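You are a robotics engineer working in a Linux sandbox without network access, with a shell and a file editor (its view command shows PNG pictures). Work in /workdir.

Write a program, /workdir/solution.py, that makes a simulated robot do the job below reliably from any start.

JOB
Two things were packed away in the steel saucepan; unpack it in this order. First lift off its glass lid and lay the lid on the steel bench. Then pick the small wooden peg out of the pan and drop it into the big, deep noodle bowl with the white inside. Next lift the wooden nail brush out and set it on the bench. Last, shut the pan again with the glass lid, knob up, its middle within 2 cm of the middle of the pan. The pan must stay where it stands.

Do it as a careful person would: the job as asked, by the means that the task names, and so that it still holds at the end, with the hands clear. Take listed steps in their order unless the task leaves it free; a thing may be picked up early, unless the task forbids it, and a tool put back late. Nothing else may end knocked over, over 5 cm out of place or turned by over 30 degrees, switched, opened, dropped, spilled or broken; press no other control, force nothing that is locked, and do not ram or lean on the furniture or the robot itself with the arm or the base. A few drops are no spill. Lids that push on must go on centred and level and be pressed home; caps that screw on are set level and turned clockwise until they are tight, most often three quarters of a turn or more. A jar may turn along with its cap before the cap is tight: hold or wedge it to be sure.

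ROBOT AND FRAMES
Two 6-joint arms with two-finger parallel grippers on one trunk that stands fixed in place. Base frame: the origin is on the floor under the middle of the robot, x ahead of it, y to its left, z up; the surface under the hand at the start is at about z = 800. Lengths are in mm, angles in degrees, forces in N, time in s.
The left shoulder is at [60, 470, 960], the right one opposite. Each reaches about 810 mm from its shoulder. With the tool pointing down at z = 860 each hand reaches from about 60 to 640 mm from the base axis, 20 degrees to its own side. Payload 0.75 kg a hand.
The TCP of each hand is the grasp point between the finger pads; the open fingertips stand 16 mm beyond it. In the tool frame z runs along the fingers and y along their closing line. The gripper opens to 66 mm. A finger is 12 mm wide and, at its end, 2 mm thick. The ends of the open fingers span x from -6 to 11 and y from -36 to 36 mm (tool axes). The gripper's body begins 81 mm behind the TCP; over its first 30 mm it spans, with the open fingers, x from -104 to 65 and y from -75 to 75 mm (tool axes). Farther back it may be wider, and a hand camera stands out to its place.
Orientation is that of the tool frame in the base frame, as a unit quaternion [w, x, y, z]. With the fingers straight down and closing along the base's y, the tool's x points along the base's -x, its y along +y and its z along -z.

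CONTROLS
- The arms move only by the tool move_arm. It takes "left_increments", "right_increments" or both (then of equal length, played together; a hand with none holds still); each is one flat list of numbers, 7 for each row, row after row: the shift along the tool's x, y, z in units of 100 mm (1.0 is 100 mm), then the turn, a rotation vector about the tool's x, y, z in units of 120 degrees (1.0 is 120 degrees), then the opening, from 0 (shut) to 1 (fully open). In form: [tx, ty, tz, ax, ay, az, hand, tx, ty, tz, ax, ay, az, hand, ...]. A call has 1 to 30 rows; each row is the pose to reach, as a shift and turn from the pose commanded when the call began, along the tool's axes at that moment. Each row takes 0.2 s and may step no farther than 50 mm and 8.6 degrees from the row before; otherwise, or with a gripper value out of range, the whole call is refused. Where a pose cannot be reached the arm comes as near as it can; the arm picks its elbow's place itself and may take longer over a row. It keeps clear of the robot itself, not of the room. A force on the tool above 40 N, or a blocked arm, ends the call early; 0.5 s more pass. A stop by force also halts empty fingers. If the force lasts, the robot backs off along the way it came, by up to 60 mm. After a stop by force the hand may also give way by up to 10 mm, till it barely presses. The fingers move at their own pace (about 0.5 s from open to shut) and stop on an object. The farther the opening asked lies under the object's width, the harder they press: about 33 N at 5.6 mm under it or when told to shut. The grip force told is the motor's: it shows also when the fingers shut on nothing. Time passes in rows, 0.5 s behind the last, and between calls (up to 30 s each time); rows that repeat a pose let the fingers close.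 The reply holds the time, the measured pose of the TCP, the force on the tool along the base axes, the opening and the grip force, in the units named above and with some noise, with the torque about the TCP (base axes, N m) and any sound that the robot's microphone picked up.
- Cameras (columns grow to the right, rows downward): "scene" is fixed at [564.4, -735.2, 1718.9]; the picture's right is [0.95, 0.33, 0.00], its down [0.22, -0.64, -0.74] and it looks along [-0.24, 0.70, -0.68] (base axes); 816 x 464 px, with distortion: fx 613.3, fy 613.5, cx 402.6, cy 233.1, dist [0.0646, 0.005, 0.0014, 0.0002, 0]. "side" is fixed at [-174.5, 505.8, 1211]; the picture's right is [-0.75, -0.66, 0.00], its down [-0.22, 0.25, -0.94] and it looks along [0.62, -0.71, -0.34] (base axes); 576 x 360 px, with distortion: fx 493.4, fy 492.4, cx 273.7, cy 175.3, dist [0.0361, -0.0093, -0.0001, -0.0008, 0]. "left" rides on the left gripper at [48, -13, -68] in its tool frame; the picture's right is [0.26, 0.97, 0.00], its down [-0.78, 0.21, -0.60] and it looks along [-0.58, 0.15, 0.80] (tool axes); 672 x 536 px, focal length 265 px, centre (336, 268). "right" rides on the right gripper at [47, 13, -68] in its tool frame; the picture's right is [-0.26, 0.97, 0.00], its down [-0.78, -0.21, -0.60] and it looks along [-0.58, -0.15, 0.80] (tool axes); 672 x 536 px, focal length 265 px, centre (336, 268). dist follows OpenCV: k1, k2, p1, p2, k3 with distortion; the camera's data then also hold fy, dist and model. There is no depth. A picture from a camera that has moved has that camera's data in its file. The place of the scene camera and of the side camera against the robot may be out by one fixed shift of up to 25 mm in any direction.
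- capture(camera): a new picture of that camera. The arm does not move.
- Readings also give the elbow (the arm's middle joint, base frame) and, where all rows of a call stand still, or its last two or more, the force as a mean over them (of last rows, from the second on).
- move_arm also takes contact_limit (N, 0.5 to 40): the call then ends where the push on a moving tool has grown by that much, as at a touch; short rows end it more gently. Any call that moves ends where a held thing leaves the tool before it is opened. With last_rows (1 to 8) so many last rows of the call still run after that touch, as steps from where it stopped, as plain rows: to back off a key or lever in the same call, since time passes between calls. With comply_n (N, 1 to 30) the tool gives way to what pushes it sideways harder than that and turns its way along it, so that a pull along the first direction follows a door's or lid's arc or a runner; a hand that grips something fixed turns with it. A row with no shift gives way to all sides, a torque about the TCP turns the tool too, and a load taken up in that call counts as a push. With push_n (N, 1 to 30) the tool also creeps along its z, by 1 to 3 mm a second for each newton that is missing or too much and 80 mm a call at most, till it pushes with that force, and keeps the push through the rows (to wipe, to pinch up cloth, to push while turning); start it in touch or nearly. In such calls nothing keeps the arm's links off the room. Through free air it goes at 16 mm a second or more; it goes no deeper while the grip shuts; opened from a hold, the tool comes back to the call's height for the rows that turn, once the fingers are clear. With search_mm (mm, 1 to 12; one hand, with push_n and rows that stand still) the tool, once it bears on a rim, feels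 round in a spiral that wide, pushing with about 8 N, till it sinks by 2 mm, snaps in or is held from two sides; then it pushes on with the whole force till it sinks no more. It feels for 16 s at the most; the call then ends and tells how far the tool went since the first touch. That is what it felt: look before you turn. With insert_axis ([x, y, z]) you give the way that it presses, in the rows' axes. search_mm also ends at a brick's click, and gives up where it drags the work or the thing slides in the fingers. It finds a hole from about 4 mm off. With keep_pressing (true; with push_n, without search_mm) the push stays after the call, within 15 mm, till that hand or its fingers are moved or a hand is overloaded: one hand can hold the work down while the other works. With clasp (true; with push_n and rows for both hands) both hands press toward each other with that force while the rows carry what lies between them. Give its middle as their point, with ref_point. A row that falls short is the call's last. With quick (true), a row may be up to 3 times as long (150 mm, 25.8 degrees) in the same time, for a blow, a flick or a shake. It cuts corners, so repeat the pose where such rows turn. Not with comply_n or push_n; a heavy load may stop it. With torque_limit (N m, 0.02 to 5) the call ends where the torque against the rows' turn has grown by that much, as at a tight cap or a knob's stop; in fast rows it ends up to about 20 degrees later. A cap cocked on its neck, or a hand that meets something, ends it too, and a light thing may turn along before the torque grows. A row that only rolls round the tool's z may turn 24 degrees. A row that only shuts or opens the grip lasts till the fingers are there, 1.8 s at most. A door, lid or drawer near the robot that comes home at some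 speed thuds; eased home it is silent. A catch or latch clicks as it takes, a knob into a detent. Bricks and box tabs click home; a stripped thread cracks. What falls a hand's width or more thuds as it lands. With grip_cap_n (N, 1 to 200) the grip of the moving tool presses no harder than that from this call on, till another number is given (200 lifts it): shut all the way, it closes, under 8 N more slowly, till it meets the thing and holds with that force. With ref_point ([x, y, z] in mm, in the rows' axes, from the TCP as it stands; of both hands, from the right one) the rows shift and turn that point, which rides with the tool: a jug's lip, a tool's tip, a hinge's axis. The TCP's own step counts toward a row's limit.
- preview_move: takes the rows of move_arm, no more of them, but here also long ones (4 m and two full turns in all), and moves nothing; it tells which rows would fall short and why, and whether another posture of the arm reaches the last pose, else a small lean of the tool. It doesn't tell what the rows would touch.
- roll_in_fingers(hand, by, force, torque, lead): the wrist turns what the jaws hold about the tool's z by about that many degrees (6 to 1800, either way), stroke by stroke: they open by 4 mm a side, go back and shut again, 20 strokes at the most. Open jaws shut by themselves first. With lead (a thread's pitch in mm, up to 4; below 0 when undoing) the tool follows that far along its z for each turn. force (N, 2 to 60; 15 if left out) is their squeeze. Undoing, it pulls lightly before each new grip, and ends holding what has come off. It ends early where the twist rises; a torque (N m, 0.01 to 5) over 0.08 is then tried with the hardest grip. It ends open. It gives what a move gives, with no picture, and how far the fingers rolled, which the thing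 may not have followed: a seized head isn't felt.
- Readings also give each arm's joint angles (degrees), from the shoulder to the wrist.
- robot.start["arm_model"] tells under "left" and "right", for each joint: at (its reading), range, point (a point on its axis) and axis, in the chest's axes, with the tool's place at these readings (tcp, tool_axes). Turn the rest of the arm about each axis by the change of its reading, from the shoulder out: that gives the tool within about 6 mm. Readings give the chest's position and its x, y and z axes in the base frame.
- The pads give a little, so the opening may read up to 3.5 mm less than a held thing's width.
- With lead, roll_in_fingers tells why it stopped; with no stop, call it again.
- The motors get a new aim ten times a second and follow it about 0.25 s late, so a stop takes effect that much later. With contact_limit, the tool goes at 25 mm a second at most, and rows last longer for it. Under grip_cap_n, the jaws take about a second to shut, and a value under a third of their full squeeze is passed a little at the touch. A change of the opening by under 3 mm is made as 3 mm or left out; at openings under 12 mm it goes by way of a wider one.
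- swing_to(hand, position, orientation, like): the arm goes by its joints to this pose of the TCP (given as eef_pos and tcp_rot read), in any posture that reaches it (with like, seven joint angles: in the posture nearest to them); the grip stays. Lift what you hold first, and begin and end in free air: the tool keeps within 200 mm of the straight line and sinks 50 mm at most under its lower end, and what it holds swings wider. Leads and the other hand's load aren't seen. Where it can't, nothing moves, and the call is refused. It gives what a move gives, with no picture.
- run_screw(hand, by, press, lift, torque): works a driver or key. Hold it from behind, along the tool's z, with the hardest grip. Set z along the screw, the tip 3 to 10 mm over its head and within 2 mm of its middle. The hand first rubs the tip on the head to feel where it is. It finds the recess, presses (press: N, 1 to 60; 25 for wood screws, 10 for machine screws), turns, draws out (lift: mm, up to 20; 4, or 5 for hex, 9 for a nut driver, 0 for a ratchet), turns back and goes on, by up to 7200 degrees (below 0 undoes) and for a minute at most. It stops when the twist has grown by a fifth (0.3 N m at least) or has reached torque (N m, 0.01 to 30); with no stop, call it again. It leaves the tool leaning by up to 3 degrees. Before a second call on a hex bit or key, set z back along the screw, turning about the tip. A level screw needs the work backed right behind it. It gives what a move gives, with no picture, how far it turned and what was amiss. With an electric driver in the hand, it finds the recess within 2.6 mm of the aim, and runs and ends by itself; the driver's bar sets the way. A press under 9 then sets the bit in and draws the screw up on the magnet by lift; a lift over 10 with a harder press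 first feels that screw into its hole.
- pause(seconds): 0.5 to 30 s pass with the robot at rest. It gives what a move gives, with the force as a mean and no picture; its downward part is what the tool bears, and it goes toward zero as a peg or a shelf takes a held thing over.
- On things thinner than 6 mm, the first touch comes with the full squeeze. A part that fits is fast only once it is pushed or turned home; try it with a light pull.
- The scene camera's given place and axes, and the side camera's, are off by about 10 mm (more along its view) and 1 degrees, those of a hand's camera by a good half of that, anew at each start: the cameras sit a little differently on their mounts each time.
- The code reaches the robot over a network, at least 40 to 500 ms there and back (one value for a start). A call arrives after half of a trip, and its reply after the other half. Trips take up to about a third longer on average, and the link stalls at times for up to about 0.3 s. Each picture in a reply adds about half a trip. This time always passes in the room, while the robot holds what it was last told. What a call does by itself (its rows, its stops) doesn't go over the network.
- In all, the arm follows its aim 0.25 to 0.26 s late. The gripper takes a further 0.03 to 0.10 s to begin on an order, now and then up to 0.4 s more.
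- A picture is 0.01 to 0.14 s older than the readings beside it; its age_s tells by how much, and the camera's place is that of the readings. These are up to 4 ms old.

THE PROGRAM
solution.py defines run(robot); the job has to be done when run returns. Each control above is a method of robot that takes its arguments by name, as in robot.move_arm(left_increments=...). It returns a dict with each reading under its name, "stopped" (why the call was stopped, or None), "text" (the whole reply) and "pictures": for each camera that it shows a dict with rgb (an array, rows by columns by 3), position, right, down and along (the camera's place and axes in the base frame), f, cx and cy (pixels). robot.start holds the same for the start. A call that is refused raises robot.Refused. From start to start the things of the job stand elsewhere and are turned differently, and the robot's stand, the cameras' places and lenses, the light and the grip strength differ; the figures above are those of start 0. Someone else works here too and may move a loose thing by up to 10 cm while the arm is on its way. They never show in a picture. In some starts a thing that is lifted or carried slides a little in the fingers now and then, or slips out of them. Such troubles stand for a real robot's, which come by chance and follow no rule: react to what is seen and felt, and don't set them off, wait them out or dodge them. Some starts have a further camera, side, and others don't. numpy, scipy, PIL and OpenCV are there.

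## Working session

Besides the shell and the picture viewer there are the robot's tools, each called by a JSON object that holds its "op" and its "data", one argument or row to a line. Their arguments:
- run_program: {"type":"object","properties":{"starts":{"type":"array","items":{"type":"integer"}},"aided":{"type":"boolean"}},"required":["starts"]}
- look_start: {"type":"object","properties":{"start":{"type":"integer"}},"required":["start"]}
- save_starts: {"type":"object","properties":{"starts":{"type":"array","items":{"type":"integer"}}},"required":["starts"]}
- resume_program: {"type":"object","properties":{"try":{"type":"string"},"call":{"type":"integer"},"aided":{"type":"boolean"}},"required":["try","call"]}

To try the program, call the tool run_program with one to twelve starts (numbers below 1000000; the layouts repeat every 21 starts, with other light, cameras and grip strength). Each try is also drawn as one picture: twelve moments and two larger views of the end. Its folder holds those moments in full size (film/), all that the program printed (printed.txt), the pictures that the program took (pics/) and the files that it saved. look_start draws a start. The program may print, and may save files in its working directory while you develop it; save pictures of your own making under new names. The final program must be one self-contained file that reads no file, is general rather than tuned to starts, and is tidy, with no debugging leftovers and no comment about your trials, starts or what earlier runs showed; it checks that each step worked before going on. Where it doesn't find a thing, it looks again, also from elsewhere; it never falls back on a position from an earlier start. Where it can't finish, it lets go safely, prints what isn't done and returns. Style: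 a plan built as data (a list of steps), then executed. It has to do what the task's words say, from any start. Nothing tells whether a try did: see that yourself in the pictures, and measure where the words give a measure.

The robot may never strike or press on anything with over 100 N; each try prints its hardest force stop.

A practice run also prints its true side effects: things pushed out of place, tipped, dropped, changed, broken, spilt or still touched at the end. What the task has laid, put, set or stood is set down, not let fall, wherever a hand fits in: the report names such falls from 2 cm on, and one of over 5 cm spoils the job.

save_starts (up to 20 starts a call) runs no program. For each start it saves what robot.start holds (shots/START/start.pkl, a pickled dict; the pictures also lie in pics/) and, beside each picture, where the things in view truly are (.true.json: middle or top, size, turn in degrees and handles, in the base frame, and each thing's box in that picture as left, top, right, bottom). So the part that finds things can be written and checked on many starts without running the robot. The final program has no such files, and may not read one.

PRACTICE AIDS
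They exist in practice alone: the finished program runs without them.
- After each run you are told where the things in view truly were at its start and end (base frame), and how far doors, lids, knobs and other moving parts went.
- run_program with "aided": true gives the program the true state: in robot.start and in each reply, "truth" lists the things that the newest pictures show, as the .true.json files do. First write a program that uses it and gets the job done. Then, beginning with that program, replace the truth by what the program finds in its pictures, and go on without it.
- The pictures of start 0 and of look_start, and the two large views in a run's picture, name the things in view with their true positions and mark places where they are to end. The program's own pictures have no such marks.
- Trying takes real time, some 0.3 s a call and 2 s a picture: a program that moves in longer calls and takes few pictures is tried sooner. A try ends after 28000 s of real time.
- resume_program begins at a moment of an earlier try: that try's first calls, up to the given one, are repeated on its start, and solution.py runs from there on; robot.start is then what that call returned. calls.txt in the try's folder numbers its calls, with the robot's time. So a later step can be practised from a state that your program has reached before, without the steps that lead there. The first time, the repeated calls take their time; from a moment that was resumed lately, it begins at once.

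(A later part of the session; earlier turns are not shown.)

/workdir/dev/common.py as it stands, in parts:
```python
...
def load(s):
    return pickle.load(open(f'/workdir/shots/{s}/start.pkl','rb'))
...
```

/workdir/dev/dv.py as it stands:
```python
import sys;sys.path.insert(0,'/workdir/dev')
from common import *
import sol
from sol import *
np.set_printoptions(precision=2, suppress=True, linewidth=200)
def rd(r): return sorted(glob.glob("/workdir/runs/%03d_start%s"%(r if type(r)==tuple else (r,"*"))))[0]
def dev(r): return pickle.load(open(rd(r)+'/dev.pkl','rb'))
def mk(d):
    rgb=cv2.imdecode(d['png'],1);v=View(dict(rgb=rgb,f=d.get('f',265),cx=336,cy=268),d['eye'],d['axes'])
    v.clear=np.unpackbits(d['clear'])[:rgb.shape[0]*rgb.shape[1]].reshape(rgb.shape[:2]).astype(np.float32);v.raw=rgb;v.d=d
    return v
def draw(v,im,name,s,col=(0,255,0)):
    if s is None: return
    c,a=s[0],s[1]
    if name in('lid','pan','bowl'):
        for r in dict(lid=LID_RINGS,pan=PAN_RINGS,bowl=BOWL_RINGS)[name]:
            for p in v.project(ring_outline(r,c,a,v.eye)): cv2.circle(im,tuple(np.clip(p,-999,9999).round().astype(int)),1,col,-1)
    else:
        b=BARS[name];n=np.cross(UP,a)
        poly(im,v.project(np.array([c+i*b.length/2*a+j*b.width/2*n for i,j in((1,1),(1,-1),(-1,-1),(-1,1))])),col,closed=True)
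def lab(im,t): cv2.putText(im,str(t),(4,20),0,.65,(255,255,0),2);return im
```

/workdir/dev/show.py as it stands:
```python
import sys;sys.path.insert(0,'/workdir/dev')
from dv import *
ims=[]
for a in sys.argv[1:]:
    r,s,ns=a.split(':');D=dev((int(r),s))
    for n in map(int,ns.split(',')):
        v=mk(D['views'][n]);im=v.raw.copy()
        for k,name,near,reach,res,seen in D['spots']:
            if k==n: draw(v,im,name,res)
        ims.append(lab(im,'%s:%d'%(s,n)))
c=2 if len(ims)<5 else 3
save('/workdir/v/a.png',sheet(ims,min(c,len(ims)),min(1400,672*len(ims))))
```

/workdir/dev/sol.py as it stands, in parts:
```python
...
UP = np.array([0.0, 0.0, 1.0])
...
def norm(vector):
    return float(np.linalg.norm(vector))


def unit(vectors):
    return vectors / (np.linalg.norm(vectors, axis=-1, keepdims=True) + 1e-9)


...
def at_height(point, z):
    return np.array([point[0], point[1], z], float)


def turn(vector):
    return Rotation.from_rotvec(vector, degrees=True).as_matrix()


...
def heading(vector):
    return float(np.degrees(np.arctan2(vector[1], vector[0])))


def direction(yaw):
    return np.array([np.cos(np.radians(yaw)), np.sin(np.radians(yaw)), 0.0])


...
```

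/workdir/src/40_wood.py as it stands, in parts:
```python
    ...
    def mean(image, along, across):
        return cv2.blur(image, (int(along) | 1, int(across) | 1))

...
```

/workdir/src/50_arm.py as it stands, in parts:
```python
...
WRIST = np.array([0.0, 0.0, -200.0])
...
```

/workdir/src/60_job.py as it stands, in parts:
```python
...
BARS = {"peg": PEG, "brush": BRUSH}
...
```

{"op": "run_program", "data": {
  "starts": [4,5,6,7,9,10,11,12,13,14],
  "aided": true
}}

```text
start 4: the program ran to its end; ended at 285 s after 157 calls; force stops 0; side effects: none; picture: runs/010_start4/film.png
truly, at the start (base frame, mm): saucepan lid middle [323.0, 150.0, 920.0], turned 0.0 degrees; steel bench top [420.0, -50.0, 800.0], turned -90.0 degrees; bag peg middle [300.0, 154.0, 813.0], turned -90.0 degrees; noodle bowl middle [323.0, -146.0, 842.0], turned -156.0 degrees; nail brush middle [351.0, 150.0, 828.0], turned -90.0 degrees; saucepan middle [409.0, 150.0, 858.0], turned 0.0 degrees; bag peg's sprung half middle [305.0, 146.0, 813.0], turned to -0.0 degrees (shut 0.0, open 15.0); teapot lid middle [570.0, -58.0, 903.0], turned 80.0 degrees; tumbler middle [550.0, 150.0, 846.0], turned -90.0 degrees; handleless tea cup middle [535.0, 65.0, 839.0], turned -90.0 degrees; mug middle [550.0, 275.0, 847.0], turned -70.0 degrees; teapot middle [570.0, -60.0, 847.0], turned 80.0 degrees; toaster browning dial middle [647.0, 160.0, 838.0], turned to 100.0 degrees (shut 0.0, open 250.0); toaster cancel button middle [650.0, 220.0, 838.0], slid to -0.0 (shut 0.0, open 2.0)
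truly, at the end (base frame, mm): saucepan lid middle [335.0, 156.0, 924.0], turned -1.0 degrees; steel bench top [420.0, -50.0, 800.0], turned -90.0 degrees; bag peg middle [324.0, -144.0, 821.0], turned 36.0 degrees; noodle bowl middle [323.0, -146.0, 842.0], turned -156.0 degrees; nail brush middle [352.0, 688.0, 817.0], turned -127.0 degrees; saucepan middle [417.0, 156.0, 859.0], turned 1.0 degrees; slice of bread middle [379.0, -580.0, 813.0]; bread plate middle [380.0, -580.0, 808.0], turned -90.0 degrees; mug middle [550.0, 275.0, 847.0], turned -70.0 degrees; bag peg's sprung half middle [328.0, -135.0, 822.0], turned to -0.0 degrees (shut 0.0, open 15.0); mug middle [610.0, 390.0, 847.0], turned -120.0 degrees; microwave door middle [628.0, -654.0, 941.0], turned to 0.0 degrees (shut 0.0, open 100.0)
truly, parts that move: bag peg's sprung half turns from 0 (shut) to 15 (open) degrees: -0 at the start, -0 to -0 on the way, -0 at the end; toaster browning dial turns from 0 (shut) to 250 (open) degrees: 100 at the start, 100 to 100 on the way, 100 at the end; toaster cancel button slides from 0 (shut) to 2 (open) mm: -0 at the start, -0 to -0 on the way, -0 at the end; microwave door turns from 0 (shut) to 100 (open) degrees: 0 at the start, 0 to 0 on the way, 0 at the end; rice cooker heat dial turns from 210 (shut) to 0 (open) degrees: 210 at the start, 210 to 210 on the way, 210 at the end; kettle switch turns from 0 (shut) to 14 (open) degrees: 0 at the start, 0 to 0 on the way, 0 at the end; kettle lid turns from 0 (shut) to 82 (open) degrees: -0 at the start, -0 to -0 on the way, -0 at the end
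Trying again: the lid is no longer where it was
Trying again: the lid is no longer where it was
Trying again: the lid is no longer where it was

start 5: the program ran to its end; ended at 348 s after 188 calls; force stops 3, the hardest at 54 N; side effects: nail brush tipped; nail brush was let fall 5 cm into its place; picture: runs/010_start5/film.png
truly, at the start (base frame, mm): saucepan lid middle [323.0, 200.0, 920.0], turned 0.0 degrees; steel bench top [420.0, 0.0, 800.0], turned -90.0 degrees; bag peg middle [300.0, 204.0, 813.0], turned -90.0 degrees; noodle bowl middle [349.0, -45.0, 842.0], turned -104.0 degrees; nail brush middle [351.0, 200.0, 828.0], turned -90.0 degrees; saucepan middle [409.0, 200.0, 858.0], turned 0.0 degrees; teapot lid middle [570.0, -8.0, 903.0], turned 80.0 degrees; bag peg's sprung half middle [305.0, 196.0, 813.0], turned to -0.0 degrees (shut 0.0, open 15.0); teapot middle [570.0, -10.0, 847.0], turned 80.0 degrees; handleless tea cup middle [535.0, 115.0, 839.0], turned -90.0 degrees; mug middle [550.0, 325.0, 847.0], turned -70.0 degrees; tumbler middle [550.0, 200.0, 846.0], turned -90.0 degrees
truly, at the end (base frame, mm): saucepan lid middle [374.0, 464.0, 829.0], turned 1.0 degrees; steel bench top [420.0, 0.0, 800.0], turned -90.0 degrees; bag peg middle [347.0, -51.0, 822.0], turned 42.0 degrees; noodle bowl middle [349.0, -45.0, 842.0], turned -103.0 degrees; nail brush middle [276.0, 189.0, 824.0], turned -77.0 degrees; saucepan middle [408.0, 200.0, 858.0], turned 0.0 degrees; slice of bread middle [379.0, -530.0, 813.0]; bread plate middle [380.0, -530.0, 808.0], turned -90.0 degrees; mug middle [550.0, 325.0, 847.0], turned -70.0 degrees; microwave door middle [628.0, -604.0, 941.0], turned to 0.0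 degrees (shut 0.0, open 100.0); dish cloth middle [392.0, -772.0, 801.0], its own corners [[265.0, -642.0, 802.0], [261.0, -889.0, 801.0], [510.0, -896.0, 801.0], [515.0, -649.0, 802.0]], 100% lying open; mug middle [610.0, 440.0, 847.0], turned -120.0 degrees
truly, parts that move: bag peg's sprung half turns from 0 (shut) to 15 (open) degrees: -0 at the start, -0 to -0 on the way, -0 at the end; microwave door turns from 0 (shut) to 100 (open) degrees: 0 at the start, 0 to 0 on the way, 0 at the end; toaster browning dial turns from 0 (shut) to 250 (open) degrees: 100 at the start, 100 to 100 on the way, 100 at the end; toaster cancel button slides from 0 (shut) to 2 (open) mm: -0 at the start, -0 to -0 on the way, -0 at the end; rice cooker heat dial turns from 210 (shut) to 0 (open) degrees: 210 at the start, 210 to 210 on the way, 210 at the end; kettle switch turns from 0 (shut) to 14 (open) degrees: 0 at the start, 0 to 0 on the way, 0 at the end; kettle lid turns from 0 (shut) to 82 (open) degrees: -0 at the start, -0 to -0 on the way, -0 at the end
Trying again: stopped in row 13 (left hand): the held thing left the tool; the commanded pose is now the measured one
Trying again: stopped in row 3 (left hand): the force on the tool passed its limit at 46 N (the readings are from after the stop); the commanded pose is now the measured one
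Trying again: stopped in row 2 (left hand): the force on the tool passed its limit at 54 N (the readings are from after the stop); the commanded pose is now the measured one
Trying again: the brush is not seen in one steady place
Trying again: stopped in row 3 (left hand): the force on the tool passed its limit at 49 N (the readings are from after the stop); the commanded pose is now the measured one
Trying again: the brush is no longer where it was
Stopped: the brush could not be brought to the bench
Not done: set the nail brush on the bench; shut the pan with the lid; take the hands clear

start 6: the program ran to its end; ended at 304 s after 186 calls; force stops 0; side effects: none; picture: runs/010_start6/film.png
truly, at the start (base frame, mm): saucepan lid middle [373.0, 150.0, 920.0], turned 0.0 degrees; steel bench top [470.0, -50.0, 800.0], turned -90.0 degrees; bag peg middle [350.0, 154.0, 813.0], turned -90.0 degrees; noodle bowl middle [401.0, -217.0, 842.0], turned 104.0 degrees; nail brush middle [401.0, 150.0, 828.0], turned -90.0 degrees; saucepan middle [459.0, 150.0, 858.0], turned 0.0 degrees; bag peg's sprung half middle [355.0, 146.0, 813.0], turned to -0.0 degrees (shut 0.0, open 15.0); teapot lid middle [620.0, -58.0, 903.0], turned 80.0 degrees; teapot middle [620.0, -60.0, 847.0], turned 80.0 degrees; handleless tea cup middle [585.0, 65.0, 839.0], turned -90.0 degrees; mug middle [600.0, 275.0, 847.0], turned -70.0 degrees; tumbler middle [600.0, 150.0, 846.0], turned -90.0 degrees
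truly, at the end (base frame, mm): saucepan lid middle [372.0, 150.0, 920.0], turned 0.0 degrees; steel bench top [470.0, -50.0, 800.0], turned -90.0 degrees; bag peg middle [391.0, -214.0, 821.0], turned -48.0 degrees; noodle bowl middle [401.0, -217.0, 842.0], turned 104.0 degrees; nail brush middle [398.0, 581.0, 817.0], turned 2.0 degrees; saucepan middle [459.0, 149.0, 858.0], turned 0.0 degrees; slice of bread middle [429.0, -581.0, 813.0]; bread plate middle [430.0, -580.0, 808.0], turned -90.0 degrees; bag peg's sprung half middle [400.0, -217.0, 819.0], turned to -0.0 degrees (shut 0.0, open 15.0)
truly, parts that move: bag peg's sprung half turns from 0 (shut) to 15 (open) degrees: -0 at the start, -0 to -0 on the way, -0 at the end; toaster browning dial turns from 0 (shut) to 250 (open) degrees: 100 at the start, 100 to 100 on the way, 100 at the end; toaster cancel button slides from 0 (shut) to 2 (open) mm: -0 at the start, -0 to -0 on the way, -0 at the end; top bench unit drawer slides from 0 (shut) to 605 (open) mm: 0 at the start, 0 to 0 on the way, 0 at the end; kettle switch turns from 0 (shut) to 14 (open) degrees: 0 at the start, 0 to 0 on the way, 0 at the end; second bench unit drawer slides from 0 (shut) to 605 (open) mm: 0 at the start, 0 to 0 on the way, 0 at the end; rice cooker heat dial turns from 210 (shut) to 0 (open) degrees: 210 at the start, 210 to 210 on the way, 210 at the end; kitchen scale tare button slides from 0 (shut) to 2 (open) mm: -0 at the start, -0 to -0 on the way, -0 at the end

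start 7: the program ran to its end; ended at 209 s after 135 calls; force stops 0; side effects: none; picture: runs/010_start7/film.png
truly, at the start (base frame, mm): saucepan lid middle [323.0, 150.0, 920.0], turned 0.0 degrees; steel bench top [420.0, -50.0, 800.0], turned -90.0 degrees; bag peg middle [300.0, 154.0, 813.0], turned -90.0 degrees; noodle bowl middle [328.0, -125.0, 842.0], turned -117.0 degrees; nail brush middle [351.0, 150.0, 828.0], turned -90.0 degrees; saucepan middle [409.0, 150.0, 858.0], turned 0.0 degrees; bag peg's sprung half middle [305.0, 146.0, 813.0], turned to -0.0 degrees (shut 0.0, open 15.0); teapot lid middle [570.0, -58.0, 903.0], turned 80.0 degrees; handleless tea cup middle [535.0, 65.0, 839.0], turned -90.0 degrees; teapot middle [570.0, -60.0, 847.0], turned 80.0 degrees; mug middle [550.0, 275.0, 847.0], turned -70.0 degrees; tumbler middle [550.0, 150.0, 846.0], turned -90.0 degrees
truly, at the end (base frame, mm): saucepan lid middle [322.0, 149.0, 920.0], turned 7.0 degrees; steel bench top [420.0, -50.0, 800.0], turned -90.0 degrees; bag peg middle [329.0, -121.0, 820.0], turned -171.0 degrees; noodle bowl middle [328.0, -125.0, 842.0], turned -117.0 degrees; nail brush middle [331.0, 654.0, 817.0], turned 43.0 degrees; saucepan middle [409.0, 150.0, 858.0], turned 0.0 degrees; slice of bread middle [379.0, -580.0, 813.0]; bread plate middle [380.0, -580.0, 808.0], turned -90.0 degrees; mug middle [550.0, 275.0, 847.0], turned -70.0 degrees; bag peg's sprung half middle [321.0, -127.0, 820.0], turned to -0.0 degrees (shut 0.0, open 15.0); mug middle [610.0, 390.0, 847.0], turned -120.0 degrees
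truly, parts that move: bag peg's sprung half turns from 0 (shut) to 15 (open) degrees: -0 at the start, -0 to -0 on the way, -0 at the end; microwave door turns from 0 (shut) to 100 (open) degrees: 0 at the start, 0 to 0 on the way, 0 at the end; toaster browning dial turns from 0 (shut) to 250 (open) degrees: 100 at the start, 100 to 100 on the way, 100 at the end; toaster cancel button slides from 0 (shut) to 2 (open) mm: -0 at the start, -0 to -0 on the way, -0 at the end; rice cooker heat dial turns from 210 (shut) to 0 (open) degrees: 210 at the start, 210 to 210 on the way, 210 at the end; kettle switch turns from 0 (shut) to 14 (open) degrees: 0 at the start, 0 to 0 on the way, 0 at the end

start 9: the program ran to its end; ended at 338 s after 196 calls; force stops 0; side effects: none; picture: runs/010_start9/film.png
truly, at the start (base frame, mm): saucepan lid middle [323.0, 150.0, 920.0], turned 0.0 degrees; steel bench top [420.0, -50.0, 800.0], turned -90.0 degrees; bag peg middle [300.0, 154.0, 813.0], turned -90.0 degrees; noodle bowl middle [350.0, -212.0, 842.0], turned 92.0 degrees; nail brush middle [351.0, 150.0, 828.0], turned -90.0 degrees; saucepan middle [409.0, 150.0, 858.0], turned 0.0 degrees; bag peg's sprung half middle [305.0, 146.0, 813.0], turned to -0.0 degrees (shut 0.0, open 15.0); mug middle [550.0, 275.0, 847.0], turned -70.0 degrees; tumbler middle [550.0, 150.0, 846.0], turned -90.0 degrees; teapot lid middle [570.0, -58.0, 903.0], turned 80.0 degrees; handleless tea cup middle [535.0, 65.0, 839.0], turned -90.0 degrees; teapot middle [570.0, -60.0, 847.0], turned 80.0 degrees; toaster cancel button middle [650.0, 220.0, 838.0], slid to -0.0 (shut 0.0, open 2.0); mug middle [610.0, 390.0, 847.0], turned -120.0 degrees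; toaster browning dial middle [647.0, 160.0, 838.0], turned to 100.0 degrees (shut 0.0, open 250.0); toaster lever middle [756.0, 190.0, 926.0], slid to -0.0 (shut 0.0, open 76.0)
truly, at the end (base frame, mm): saucepan lid middle [327.0, 144.0, 923.0], turned 6.0 degrees; steel bench top [420.0, -50.0, 800.0], turned -90.0 degrees; bag peg middle [346.0, -216.0, 820.0], turned -57.0 degrees; noodle bowl middle [350.0, -212.0, 842.0], turned 92.0 degrees; nail brush middle [334.0, 651.0, 817.0], turned 40.0 degrees; saucepan middle [409.0, 150.0, 858.0], turned 0.0 degrees; slice of bread middle [379.0, -580.0, 813.0]; bread plate middle [380.0, -580.0, 808.0], turned -90.0 degrees; bag peg's sprung half middle [355.0, -221.0, 820.0], turned to -0.0 degrees (shut 0.0, open 15.0); mug middle [550.0, 275.0, 847.0], turned -70.0 degrees; mug middle [610.0, 390.0, 847.0], turned -120.0 degrees; microwave door middle [628.0, -654.0, 941.0], turned to 0.0 degrees (shut 0.0, open 100.0)
truly, parts that move: bag peg's sprung half turns from 0 (shut) to 15 (open) degrees: -0 at the start, -0 to -0 on the way, -0 at the end; toaster cancel button slides from 0 (shut) to 2 (open) mm: -0 at the start, -0 to -0 on the way, -0 at the end; toaster browning dial turns from 0 (shut) to 250 (open) degrees: 100 at the start, 100 to 100 on the way, 100 at the end; toaster lever slides from 0 (shut) to 76 (open) mm: -0 at the start, -0 to -0 on the way, -0 at the end; microwave door turns from 0 (shut) to 100 (open) degrees: 0 at the start, 0 to 0 on the way, 0 at the end; rice cooker heat dial turns from 210 (shut) to 0 (open) degrees: 210 at the start, 210 to 210 on the way, 210 at the end; kettle switch turns from 0 (shut) to 14 (open) degrees: 0 at the start, 0 to 0 on the way,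 0 at the end; kitchen scale tare button slides from 0 (shut) to 2 (open) mm: -0 at the start, -0 to -0 on the way, -0 at the end
Trying again: stopped in row 12 (left hand): the held thing left the tool; the commanded pose is now the measured one
Trying again: the lid hangs askew in the fingers

start 10: the program ran to its end; ended at 220 s after 117 calls; force stops 0; side effects: none; picture: runs/010_start10/film.png
truly, at the start (base frame, mm): saucepan lid middle [323.0, 150.0, 920.0], turned 0.0 degrees; steel bench top [420.0, -50.0, 800.0], turned -90.0 degrees; bag peg middle [300.0, 154.0, 813.0], turned -90.0 degrees; noodle bowl middle [313.0, -244.0, 842.0], turned -10.0 degrees; nail brush middle [351.0, 150.0, 828.0], turned -90.0 degrees; saucepan middle [409.0, 150.0, 858.0], turned 0.0 degrees; bag peg's sprung half middle [305.0, 146.0, 813.0], turned to -0.0 degrees (shut 0.0, open 15.0); teapot lid middle [570.0, -58.0, 903.0], turned 80.0 degrees; tumbler middle [550.0, 150.0, 846.0], turned -90.0 degrees; handleless tea cup middle [535.0, 65.0, 839.0], turned -90.0 degrees; mug middle [550.0, 275.0, 847.0], turned -70.0 degrees; teapot middle [570.0, -60.0, 847.0], turned 80.0 degrees; toaster browning dial middle [647.0, 160.0, 838.0], turned to 100.0 degrees (shut 0.0, open 250.0); toaster cancel button middle [650.0, 220.0, 838.0], slid to -0.0 (shut 0.0, open 2.0)
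truly, at the end (base frame, mm): saucepan lid middle [323.0, 150.0, 920.0], turned 0.0 degrees; steel bench top [420.0, -50.0, 800.0], turned -90.0 degrees; bag peg middle [300.0, 154.0, 813.0], turned -90.0 degrees; noodle bowl middle [313.0, -244.0, 842.0], turned -10.0 degrees; nail brush middle [351.0, 150.0, 828.0], turned -90.0 degrees; saucepan middle [409.0, 150.0, 858.0], turned 0.0 degrees; slice of bread middle [379.0, -580.0, 813.0]; bread plate middle [380.0, -580.0, 808.0], turned -90.0 degrees; bag peg's sprung half middle [305.0, 146.0, 813.0], turned to -0.0 degrees (shut 0.0, open 15.0); mug middle [550.0, 275.0, 847.0], turned -70.0 degrees; microwave door middle [628.0, -654.0, 941.0], turned to 0.0 degrees (shut 0.0, open 100.0); mug middle [610.0, 390.0, 847.0], turned -120.0 degrees
truly, parts that move: bag peg's sprung half turns from 0 (shut) to 15 (open) degrees: -0 at the start, -0 to -0 on the way, -0 at the end; toaster browning dial turns from 0 (shut) to 250 (open) degrees: 100 at the start, 100 to 100 on the way, 100 at the end; toaster cancel button slides from 0 (shut) to 2 (open) mm: -0 at the start, -0 to -0 on the way, -0 at the end; microwave door turns from 0 (shut) to 100 (open) degrees: 0 at the start, 0 to 0 on the way, 0 at the end; rice cooker heat dial turns from 210 (shut) to 0 (open) degrees: 210 at the start, 210 to 210 on the way, 210 at the end; kitchen scale tare button slides from 0 (shut) to 2 (open) mm: -0 at the start, -0 to -0 on the way, -0 at the end; microwave power dial turns from 0 (shut) to 180 (open) degrees: 180 at the start, 180 to 180 on the way, 180 at the end; dial turns from 0 (shut) to 355 (open) degrees: 0 at the start, 0 to 0 on the way, 0 at the end
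Trying again: the lid is no longer where it was
Trying again: the lid is no longer where it was
Trying again: the lid is no longer where it was
Trying again: the lid is no longer where it was
Trying again: the lid is no longer where it was
Trying again: the lid is no longer where it was
Stopped: the lid could not be brought to the bench
Not done: lay the lid on the bench; drop the peg into the bowl; set the nail brush on the bench; shut the pan with the lid; take the hands clear

start 11: the program ran to its end; ended at 490 s after 321 calls; force stops 0; side effects: none; picture: runs/010_start11/film.png
truly, at the start (base frame, mm): saucepan lid middle [373.0, 200.0, 920.0], turned 0.0 degrees; steel bench top [470.0, 0.0, 800.0], turned -90.0 degrees; bag peg middle [350.0, 204.0, 813.0], turned -90.0 degrees; noodle bowl middle [368.0, -145.0, 842.0], turned 11.0 degrees; nail brush middle [401.0, 200.0, 828.0], turned -90.0 degrees; saucepan middle [459.0, 200.0, 858.0], turned 0.0 degrees; bag peg's sprung half middle [355.0, 196.0, 813.0], turned to -0.0 degrees (shut 0.0, open 15.0); mug middle [600.0, 325.0, 847.0], turned -70.0 degrees; tumbler middle [600.0, 200.0, 846.0], turned -90.0 degrees; teapot lid middle [620.0, -8.0, 903.0], turned 80.0 degrees; handleless tea cup middle [585.0, 115.0, 839.0], turned -90.0 degrees; teapot middle [620.0, -10.0, 847.0], turned 80.0 degrees; mug middle [660.0, 440.0, 847.0], turned -120.0 degrees; toaster cancel button middle [700.0, 270.0, 838.0], slid to -0.0 (shut 0.0, open 2.0); toaster browning dial middle [697.0, 210.0, 838.0], turned to 100.0 degrees (shut 0.0, open 250.0)
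truly, at the end (base frame, mm): saucepan lid middle [368.0, 199.0, 920.0], turned -4.0 degrees; steel bench top [470.0, 0.0, 800.0], turned -90.0 degrees; bag peg middle [356.0, -174.0, 822.0], turned -157.0 degrees; noodle bowl middle [358.0, -166.0, 842.0], turned -9.0 degrees; nail brush middle [373.0, 687.0, 817.0], turned 44.0 degrees; saucepan middle [455.0, 199.0, 858.0], turned 0.0 degrees; slice of bread middle [429.0, -530.0, 813.0]; bread plate middle [430.0, -530.0, 808.0], turned -90.0 degrees; bag peg's sprung half middle [350.0, -182.0, 823.0], turned to -0.0 degrees (shut 0.0, open 15.0)
truly, parts that move: bag peg's sprung half turns from 0 (shut) to 15 (open) degrees: -0 at the start, -0 to -0 on the way, -0 at the end; toaster cancel button slides from 0 (shut) to 2 (open) mm: -0 at the start, -0 to -0 on the way, -0 at the end; toaster browning dial turns from 0 (shut) to 250 (open) degrees: 100 at the start, 100 to 100 on the way, 100 at the end; kettle switch turns from 0 (shut) to 14 (open) degrees: 0 at the start, 0 to 0 on the way, 0 at the end; rice cooker heat dial turns from 210 (shut) to 0 (open) degrees: 210 at the start, 210 to 210 on the way, 210 at the end; kitchen scale tare button slides from 0 (shut) to 2 (open) mm: -0 at the start, -0 to -0 on the way, -0 at the end
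Trying again: the bowl is no longer where it was

start 12: the program ran to its end; ended at 240 s after 148 calls; force stops 0; side effects: none; picture: runs/010_start12/film.png
truly, at the start (base frame, mm): saucepan lid middle [323.0, 150.0, 920.0], turned 0.0 degrees; steel bench top [420.0, -50.0, 800.0], turned -90.0 degrees; bag peg middle [300.0, 154.0, 813.0], turned -90.0 degrees; noodle bowl middle [369.0, -184.0, 842.0], turned -91.0 degrees; nail brush middle [351.0, 150.0, 828.0], turned -90.0 degrees; saucepan middle [409.0, 150.0, 858.0], turned 0.0 degrees; bag peg's sprung half middle [305.0, 146.0, 813.0], turned to -0.0 degrees (shut 0.0, open 15.0); teapot lid middle [570.0, -58.0, 903.0], turned 80.0 degrees; handleless tea cup middle [535.0, 65.0, 839.0], turned -90.0 degrees; teapot middle [570.0, -60.0, 847.0], turned 80.0 degrees; mug middle [550.0, 275.0, 847.0], turned -70.0 degrees; tumbler middle [550.0, 150.0, 846.0], turned -90.0 degrees
truly, at the end (base frame, mm): saucepan lid middle [367.0, 444.0, 829.0], turned 1.0 degrees; steel bench top [420.0, -50.0, 800.0], turned -90.0 degrees; bag peg middle [290.0, -99.0, 805.0], turned 118.0 degrees; noodle bowl middle [369.0, -184.0, 842.0], turned -91.0 degrees; nail brush middle [350.0, 150.0, 828.0], turned -90.0 degrees; saucepan middle [409.0, 150.0, 858.0], turned 0.0 degrees; slice of bread middle [379.0, -580.0, 813.0]; bread plate middle [380.0, -580.0, 808.0], turned -90.0 degrees; mug middle [550.0, 275.0, 847.0], turned -70.0 degrees; microwave door middle [628.0, -654.0, 941.0], turned to 0.0 degrees (shut 0.0, open 100.0); mug middle [610.0, 390.0, 847.0], turned -120.0 degrees; kitchen scale middle [575.0, -330.0, 809.0], turned 0.0 degrees
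truly, parts that move: bag peg's sprung half turns from 0 (shut) to 15 (open) degrees: -0 at the start, -0 to -0 on the way, -0 at the end; microwave door turns from 0 (shut) to 100 (open) degrees: 0 at the start, 0 to 0 on the way, 0 at the end; toaster browning dial turns from 0 (shut) to 250 (open) degrees: 100 at the start, 100 to 100 on the way, 100 at the end; toaster cancel button slides from 0 (shut) to 2 (open) mm: -0 at the start, -0 to -0 on the way, -0 at the end; rice cooker heat dial turns from 210 (shut) to 0 (open) degrees: 210 at the start, 210 to 210 on the way, 210 at the end; top bench unit drawer slides from 0 (shut) to 605 (open) mm: 0 at the start, 0 to 0 on the way, 0 at the end; kettle switch turns from 0 (shut) to 14 (open) degrees: 0 at the start, 0 to 0 on the way, 0 at the end; left bench cupboard door turns from 0 (shut) to 108 (open) degrees: 0 at the start, 0 to 0 on the way, 0 at the end
Trying again: the peg is not seen in one steady place
Trying again: the peg is no longer where it was
Stopped: row 3 steps farther than a row can; nothing moved
Not done: drop the peg into the bowl; set the nail brush on the bench; shut the pan with the lid; take the hands clear

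start 13: the program ran to its end; ended at 216 s after 129 calls; force stops 0; side effects: none; picture: runs/010_start13/film.png
truly, at the start (base frame, mm): saucepan lid middle [323.0, 200.0, 920.0], turned 0.0 degrees; steel bench top [420.0, 0.0, 800.0], turned -90.0 degrees; bag peg middle [300.0, 204.0, 813.0], turned -90.0 degrees; noodle bowl middle [328.0, -122.0, 842.0], turned 141.0 degrees; nail brush middle [351.0, 200.0, 828.0], turned -90.0 degrees; saucepan middle [409.0, 200.0, 858.0], turned 0.0 degrees; teapot lid middle [570.0, -8.0, 903.0], turned 80.0 degrees; bag peg's sprung half middle [305.0, 196.0, 813.0], turned to -0.0 degrees (shut 0.0, open 15.0); teapot middle [570.0, -10.0, 847.0], turned 80.0 degrees; mug middle [550.0, 325.0, 847.0], turned -70.0 degrees; handleless tea cup middle [535.0, 115.0, 839.0], turned -90.0 degrees; tumbler middle [550.0, 200.0, 846.0], turned -90.0 degrees; mug middle [610.0, 440.0, 847.0], turned -120.0 degrees; toaster cancel button middle [650.0, 270.0, 838.0], slid to -0.0 (shut 0.0, open 2.0)
truly, at the end (base frame, mm): saucepan lid middle [322.0, 199.0, 920.0], turned 0.0 degrees; steel bench top [420.0, 0.0, 800.0], turned -90.0 degrees; bag peg middle [323.0, -120.0, 819.0], turned 27.0 degrees; noodle bowl middle [328.0, -122.0, 842.0], turned 141.0 degrees; nail brush middle [343.0, 718.0, 817.0], turned 44.0 degrees; saucepan middle [410.0, 199.0, 858.0], turned 0.0 degrees; slice of bread middle [379.0, -530.0, 813.0]; bread plate middle [380.0, -530.0, 808.0], turned -90.0 degrees; mug middle [550.0, 325.0, 847.0], turned -70.0 degrees; microwave door middle [628.0, -604.0, 941.0], turned to 0.0 degrees (shut 0.0, open 100.0); dish cloth middle [392.0, -772.0, 801.0], its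 own corners [[265.0, -642.0, 802.0], [261.0, -889.0, 801.0], [510.0, -896.0, 801.0], [515.0, -649.0, 802.0]], 100% lying open; mug middle [610.0, 440.0, 847.0], turned -120.0 degrees
truly, parts that move: bag peg's sprung half turns from 0 (shut) to 15 (open) degrees: -0 at the start, -0 to -0 on the way, -0 at the end; toaster cancel button slides from 0 (shut) to 2 (open) mm: -0 at the start, -0 to -0 on the way, -0 at the end; microwave door turns from 0 (shut) to 100 (open) degrees: 0 at the start, 0 to 0 on the way, 0 at the end; toaster browning dial turns from 0 (shut) to 250 (open) degrees: 100 at the start, 100 to 100 on the way, 100 at the end; rice cooker heat dial turns from 210 (shut) to 0 (open) degrees: 210 at the start, 210 to 210 on the way, 210 at the end; kettle switch turns from 0 (shut) to 14 (open) degrees: 0 at the start, 0 to 0 on the way, 0 at the end; kitchen scale tare button slides from 0 (shut) to 2 (open) mm: -0 at the start, -0 to -0 on the way, -0 at the end

start 14: the program ran to its end; ended at 280 s after 168 calls; force stops 0; side effects: none; picture: runs/010_start14/film.png
truly, at the start (base frame, mm): saucepan lid middle [323.0, 200.0, 920.0], turned 0.0 degrees; steel bench top [420.0, 0.0, 800.0], turned -90.0 degrees; bag peg middle [300.0, 204.0, 813.0], turned -90.0 degrees; noodle bowl middle [308.0, -267.0, 842.0], turned 101.0 degrees; nail brush middle [351.0, 200.0, 828.0], turned -90.0 degrees; saucepan middle [409.0, 200.0, 858.0], turned 0.0 degrees; bag peg's sprung half middle [305.0, 196.0, 813.0], turned to -0.0 degrees (shut 0.0, open 15.0); teapot lid middle [570.0, -8.0, 903.0], turned 80.0 degrees; teapot middle [570.0, -10.0, 847.0], turned 80.0 degrees; handleless tea cup middle [535.0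, 115.0, 839.0], turned -90.0 degrees; mug middle [550.0, 325.0, 847.0], turned -70.0 degrees; tumbler middle [550.0, 200.0, 846.0], turned -90.0 degrees
truly, at the end (base frame, mm): saucepan lid middle [323.0, 201.0, 920.0], turned -5.0 degrees; steel bench top [420.0, 0.0, 800.0], turned -90.0 degrees; bag peg middle [305.0, -272.0, 821.0], turned -60.0 degrees; noodle bowl middle [308.0, -267.0, 842.0], turned 101.0 degrees; nail brush middle [340.0, 729.0, 817.0], turned 48.0 degrees; saucepan middle [410.0, 200.0, 858.0], turned 0.0 degrees; slice of bread middle [379.0, -530.0, 813.0]; bread plate middle [380.0, -530.0, 808.0], turned -90.0 degrees; bag peg's sprung half middle [313.0, -277.0, 820.0], turned to -0.0 degrees (shut 0.0, open 15.0); mug middle [550.0, 325.0, 847.0], turned -70.0 degrees; microwave door middle [628.0, -604.0, 941.0], turned to 0.0 degrees (shut 0.0, open 100.0); mug middle [610.0, 440.0, 847.0], turned -120.0 degrees; dish cloth middle [392.0, -772.0, 801.0], its own corners [[265.0, -642.0, 802.0], [260.0, -889.0, 801.0], [510.0, -896.0, 801.0], [515.0, -649.0, 802.0]], 100% lying open
truly, parts that move: bag peg's sprung half turns from 0 (shut) to 15 (open) degrees: -0 at the start, -0 to -0 on the way, -0 at the end; microwave door turns from 0 (shut) to 100 (open) degrees: 0 at the start, 0 to 0 on the way, 0 at the end; toaster browning dial turns from 0 (shut) to 250 (open) degrees: 100 at the start, 100 to 100 on the way, 100 at the end; toaster cancel button slides from 0 (shut) to 2 (open) mm: -0 at the start, -0 to -0 on the way, -0 at the end; rice cooker heat dial turns from 210 (shut) to 0 (open) degrees: 210 at the start, 210 to 210 on the way, 210 at the end; kettle switch turns from 0 (shut) to 14 (open) degrees: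 0 at the start, 0 to 0 on the way, 0 at the end; toaster lever slides from 0 (shut) to 76 (open) mm: -0 at the start, -0 to -0 on the way, -0 at the end; kitchen scale tare button slides from 0 (shut) to 2 (open) mm: -0 at the start, -0 to -0 on the way, -0 at the end
```

```bash
cd /workdir; python3 dev/ev.py '010*' | cut -c1-140 | grep -v "peg.*gap 3[12]\." | head -60; grep -h '!!' runs/010*/trace.txt | grep -v "stopped in" | cut -c1-200 | head
```

```text
== 010_start10
== 010_start11
 #57 96s pan [-3  0  0] -> [456 200 858] yaw 0.0 tilt 3 | l z826 [355 206 826] yaw 1 lean 4 gap 14.3 
 #118 182s bowl [ -9 -15   1] -> [ 360 -166  845] yaw -6.0 tilt 4 | l z857 [ 368 -146  859] yaw -64 lean 52 gap 32.1 
 #119 184s bowl [-2  0 -3] -> [ 358 -166  842] yaw -9.0 tilt 0 | l z859 [ 370 -143  972] yaw -64 lean 51 gap 32.3 
 #135 218s brush [-20   0  -1] -> [381 200 827] yaw -88.0 tilt 4 | l z867 [390 204 839] yaw -86 lean 12 gap 54.0 
 #231 366s pan [-1 -2  0] -> [455 198 858] yaw 0.0 tilt 3 | l z947 [366 201 947] yaw -0 lean 1 gap 38.8 
 #233 369s lid [ 0  3 -3] -> [369 199 920] yaw 0.0 tilt 4 | l z947 [366 202 947] yaw -0 lean 1 gap 65.7 
 #282 434s lid [ 0  7 -2] -> [368 200 920] yaw -4.0 tilt 3 | l z945 [367 200 946] yaw -1 lean 5 gap 66.0 
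== 010_start12
== 010_start13
 #125 209s lid [-4  0 -5] -> [322 199 920] yaw 0.0 tilt 3 | l z949 [326 195 949] yaw -0 lean 2 gap 65.9 
== 010_start14
== 010_start4
 #106 194s brush [8 5 0] -> [359 155 828] yaw -89.0 tilt 4 | l z872 [352 157 841] yaw 88 lean 1 gap 53.8 
 #106 194s pan [9 6 1] -> [418 156 859] yaw 0.0 tilt 4 | l z872 [352 157 841] yaw 88 lean 1 gap 53.8 
 #146 267s lid [ 0 -4  0] -> [335 156 924] yaw -1.0 tilt 7 | l z948 [340 159 949] yaw -1 lean 7 gap 65.7 
== 010_start5
 #90 159s brush [-64   2  -4] -> [287 202 824] yaw -70.0 tilt 177 | l z841 [351 201 917] yaw -91 lean 8 gap 0.0 stopped in row 13 (l
 #108 188s brush [-4 -3  3] -> [283 199 827] yaw -71.0 tilt 163 | l z847 [295 211 847] yaw -72 lean 11 gap 54.5 stopped in row 3 (le
 #125 215s brush [-3 -4  0] -> [280 195 827] yaw -73.0 tilt 165 | l z844 [293 210 844] yaw -71 lean 16 gap 54.5 stopped in row 2 (le
== 010_start6
== 010_start7
 #36 55s lid [  1 -13  -2] -> [361 369 829] yaw 4.0 tilt 0 | l z850 [361 384 850] yaw -0 lean 2 gap 65.5 
 #68 100s bowl [ 3 -3 -4] -> [ 328 -125  842] yaw -117.0 tilt 0 | l z876 [313 -91 869] yaw -65 lean 31 gap 31.9 
 #81 127s brush [-30   7  -2] -> [321 157 826] yaw -90.0 tilt 3 | l z949 [332 150 884] yaw -88 lean 8 gap 54.0 
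== 010_start9
 #123 218s brush [-10   9  -1] -> [336 158 827] yaw -81.0 tilt 3 | l z838 [343 147 907] yaw -85 lean 7 gap 0.0 stopped in row 12 (l
```

```bash
cd /workdir && cat > dev/tilt.py <<'E'
import sys;sys.path.insert(0,'/workdir/dev')
from dv import *
def rows(d):
    D=pickle.load(open(d+'/dev.pkl','rb'));out=[]
    for n,name,near,reach,r,seen in D['spots']:
        x=D['views'][n]
        if not r or r[2]<.8 or name in BARS or x['side']!='left': continue
        T=x['T']
        if name=='lid':
            t=T['saucepan lid'];c=np.array(t['handles'][0])+[0,0,1]
            if t['tilt']==0: a=UP
            elif t['tilt']==3: a=unit(np.array([-.058,0,1]))
            else: continue
        elif name=='pan':
            t=T['saucepan'];c=at_height(np.array(t['centre'])-79.6*direction(t['yaw']),809);a=unit(np.array([-.058,0,1]))
            if t['tilt']!=3: continue
        else: c=at_height(T['noodle bowl']['centre'],885);a=UP
        if norm(c-r[0])>40: continue
        out.append((name,x,c,a,r))
    return out
sk=lambda v:np.array([[0,-v[2],v[1]],[v[2],0,-v[0]],[-v[1],v[0],0]])
for d in sorted(glob.glob('/workdir/runs/'+sys.argv[1])):
    R=rows(d);res=[]
    for cols in ([],[0,1],[0,1,6,7,8],[0,1,3,4,6,7,8]):
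        A=[];b=[]
        for name,x,c,a,r in R:
            B=turn([0,0,heading(x['pos']+x['rot']@WRIST-[60,470,0])])
            A.append(np.hstack([-sk(r[0]-x['pos'])@B,-sk(r[0]-x['eye'])@x['rot'],B]));b.append(c-r[0])
            A.append(100*np.hstack([-sk(r[1])@B,-sk(r[1])@x['rot'],0*B]));b.append(100*(a-r[1]))
        A=np.vstack(A)[:,cols];b=np.concatenate(b);p=np.linalg.lstsq(A,b,rcond=None)[0];e=(b-A@p).reshape(-1,2,3)
        res.append('%.1f/%.1f°'%(np.sqrt((e[:,0]**2).sum(1).mean()),.573*np.sqrt((e[:,1]**2).sum(1).mean())))
    print(d[-11:],len(R),*res,np.degrees(p[:4]).round(1),p[4:].round(1))
E
python3 dev/tilt.py '0[01][780]*'
```

```text
/007_start0 12 4.5/1.7° 2.2/0.5° 2.1/0.5° 1.5/0.5° [-1.4  0.1  0.3  0.5] [0.1 0.5 0.3]
/008_start1 12 4.0/1.2° 1.9/0.3° 1.7/0.3° 1.2/0.4° [-1.   0.3  0.1  0.4] [-0.5 -0.3  0.9]
/008_start2 14 7.0/2.1° 3.2/1.1° 3.0/0.4° 2.4/0.5° [ 1.  -2.4  0.1  0.7] [ 2.1 -2.8  0.6]
/008_start3 13 4.2/1.5° 2.1/0.6° 2.0/0.5° 1.3/0.5° [ 1.6 -0.6 -0.1  0.6] [ 2.  -0.6  0.3]
/008_start4 13 15.9/5.6° 4.9/1.0° 4.8/0.7° 4.6/0.8° [-5.8 -0.4 -0.2  0.3] [-0.  -2.2  1. ]
/008_start5 23 9.6/3.1° 3.0/0.9° 2.5/0.8° 2.4/0.8° [-2.9 -0.6  0.1  0.2] [ 0.7 -2.1  1.5]
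/008_start8 11 2.2/0.9° 2.0/0.5° 1.9/0.3° 1.4/0.4° [-0.3  0.3  0.2  0.4] [0.4 1.6 0.4]
010_start10 5 25.7/6.6° 2.5/1.5° 0.3/0.4° 0.3/0.4° [-0.2  1.8  5.2  3.7] [-5.   6.2  8. ]
010_start11 18 12.1/4.5° 4.2/1.4° 3.5/0.5° 2.5/0.8° [ 4.6 -3.4  0.3  1.4] [ 5.  -1.6  0.7]
010_start12 6 8.7/2.1° 2.7/1.0° 1.4/0.3° 1.0/0.4° [-1.4 -1.5 -0.1  0.7] [ 1.4 -3.3  1.9]
010_start13 13 4.4/1.3° 1.9/0.6° 1.7/0.4° 1.5/0.5° [ 0.1  1.  -0.   0.3] [-0.7  1.   1. ]
010_start14 11 5.2/1.0° 2.0/0.7° 1.6/0.2° 1.1/0.4° [-0.9 -0.5 -0.1  0.6] [ 0.8 -2.4  0.9]
/010_start4 15 16.7/5.5° 4.7/1.2° 4.3/0.7° 4.1/0.7° [-5.5 -0.1  0.2  0.4] [ 0.2 -2.3  2.1]
/010_start5 18 10.9/3.8° 2.8/0.8° 2.2/0.6° 2.1/0.7° [-3.6 -1.2  0.   0.2] [-0.3 -1.6  1.7]
/010_start6 12 10.1/2.3° 3.1/1.5° 2.5/0.8° 2.4/0.8° [1.8 1.4 0.  0.3] [-1.2  4.3 -0.4]
/010_start7 13 7.8/2.7° 2.4/0.9° 2.0/0.7° 2.1/0.7° [ 2.5 -0.8 -0.2 -0.1] [ 2.  -0.8  0.5]
/010_start9 11 7.4/1.9° 2.5/1.0° 2.2/0.4° 1.2/0.6° [1.8 0.6 0.1 0.6] [0.9 3.1 0.2]
```

```bash
cd /workdir && grep "spot\|mounts" runs/010_start10/trace.txt | cut -c1-140 | sed -n '1,6p;$p'; grep NONE runs/010_start{4,11}/trace.txt | cut -c1-140;  grep "spot\|Trying" runs/010_start12/trace.txt | cut -c1-150 | sed -n '11,24p'; grep "fit" runs/010_start{4,9}/trace.txt | cut -c10-120
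```

```text
  6s v0 spot lid eye [ 291.  156. 1174.] NONE true [321. 150. 944.]
  13s v1 spot lid eye [ 293. -162. 1179.] NONE true [321. 150. 944.]
  20s v2 spot lid eye [ 316.  355. 1184.] NONE true [321. 150. 944.]
  25s v3 spot lid eye [ 322. -368. 1184.] NONE true [321. 150. 944.]
  32s v4 spot lid eye [ 267.   59. 1165.] NONE true [321. 150. 944.]
  38s v5 spot lid eye [ 321.  560. 1175.] NONE true [321. 150. 944.]
mounts [(array([ 3.5, -8.6,  6.3]), 1.0), (array([5. , 1.7, 3.7]), 0.99)]
runs/010_start4/trace.txt:  31s v5 spot lid eye [ 292.  146. 1050.] NONE true [321. 150. 944.]
runs/010_start4/trace.txt:  48s v9 spot lid eye [ 292.  145. 1050.] NONE true [321. 150. 944.]
runs/010_start4/trace.txt:  277s v37 spot lid eye [ 308.  155. 1100.] NONE true [332. 155. 948.]
runs/010_start11/trace.txt:  107s v11 spot bowl eye [317. -78. 968.] NONE true [ 368. -145.  885.]
  81s v9 spot brush eye [ 264.  145. 1019.] [350.9 159.1 840.3] [0.03 1.   0.  ] q0.44 err [ 0.9  9.1 -2.7]
  81s v9 spot peg eye [ 264.  145. 1019.] [305.1 159.2 814.3] [1. 0. 0.] q0.76 err [ 5.1  9.2 -1.7]
  84s v10 spot peg eye [264. 145. 926.] [306.1 155.2 814.2] [1. 0. 0.] q0.74 err [ 6.1  5.2 -1.8]
  140s v11 spot peg eye [ 266.  -28. 1040.] [330.    3.3 808. ] [-0.57 -0.82 -0.  ] q0.64 err [5.  9.6 0. ]
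  144s v12 spot peg eye [ 272.  -60. 1000.] [326.9   4.2 808. ] [-0.56 -0.83 -0.  ] q0.72 err [ 1.9 10.5  0. ]
  146s v13 spot peg eye [278. -50. 905.] [310.2 -33.6 808. ] [-0.83 -0.56 -0.  ] q0.60 err [ 6.7 22.1  0. ]
  154s v14 spot peg eye [ 260.  -63. 1009.] [286.1 -83.5 808. ] [-0.91 -0.42 -0.  ] q0.63 err [-1.7 11.5  0. ]
  158s v15 spot peg eye [ 145. -102.  983.] [292.4 -83.  808. ] [-0.92 -0.39 -0.  ] q0.36 err [ 4.6 12.1  0. ]
  160s v16 spot peg eye [ 186. -101.  879.] [276.  -87.7 808. ] [-0.96 -0.28 -0.  ] q0.51 err [-11.8   7.4   0. ]
  163s v17 spot peg eye [ 183. -102.  889.] [265.1 -93.5 808. ] [-0.97 -0.24 -0.  ] q0.41 err [-22.7   1.6   0. ]
  165s v18 spot peg eye [ 187. -103.  900.] [ 206.  -149.5  808. ] [-0.07 -1.   -0.  ] q0.44 err [-81.7 -54.5   0. ]
  171s v19 spot peg eye [ 198. -208. 1011.] [291.8 -89.7 808. ] [-0.91 -0.42 -0.  ] q0.53 err [4.  5.4 0. ]
  177s v20 spot peg eye [143. -72. 982.] [291.1 -83.4 808. ] [-0.91 -0.42 -0.  ] q0.40 err [ 3.3 11.7  0. ]
  179s v21 spot peg eye [ 187. -103.  881.] [275.5 -87.1 808. ] [-0.96 -0.29 -0.  ] q0.52 err [-12.3   7.9   0. ]
start4/trace.txt:    v33 fit 3 [341.2 171.3 978.8] [-0.13 -0.03  0.99] q0.87
start4/trace.txt:    v33 fit 2 [353.4 168.9 806.8] [-0.12 -0.04  0.99] q0.66
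start4/trace.txt:    v34 fit 3 [336.9 162.8 959.9] [-0.12 -0.04  0.99] q0.89
start4/trace.txt:    v34 fit 2 [352.8 166.1 808.2] [-0.12 -0.04  0.99] q0.69
start9/trace.txt:    v29 fit 3 [320.3 149.9 983.3] [-0.01  0.14  0.99] q0.60
start9/trace.txt:    v29 fit 2 [324.7 142.8 808.2] [-0.05  0.05  1.  ] q0.81
```

```bash
cd /workdir && python3 dev/show.py 10:10:0 10:4:5,34 10:11:11 10:9:29 10:12:13
```

```text
(no output)
```

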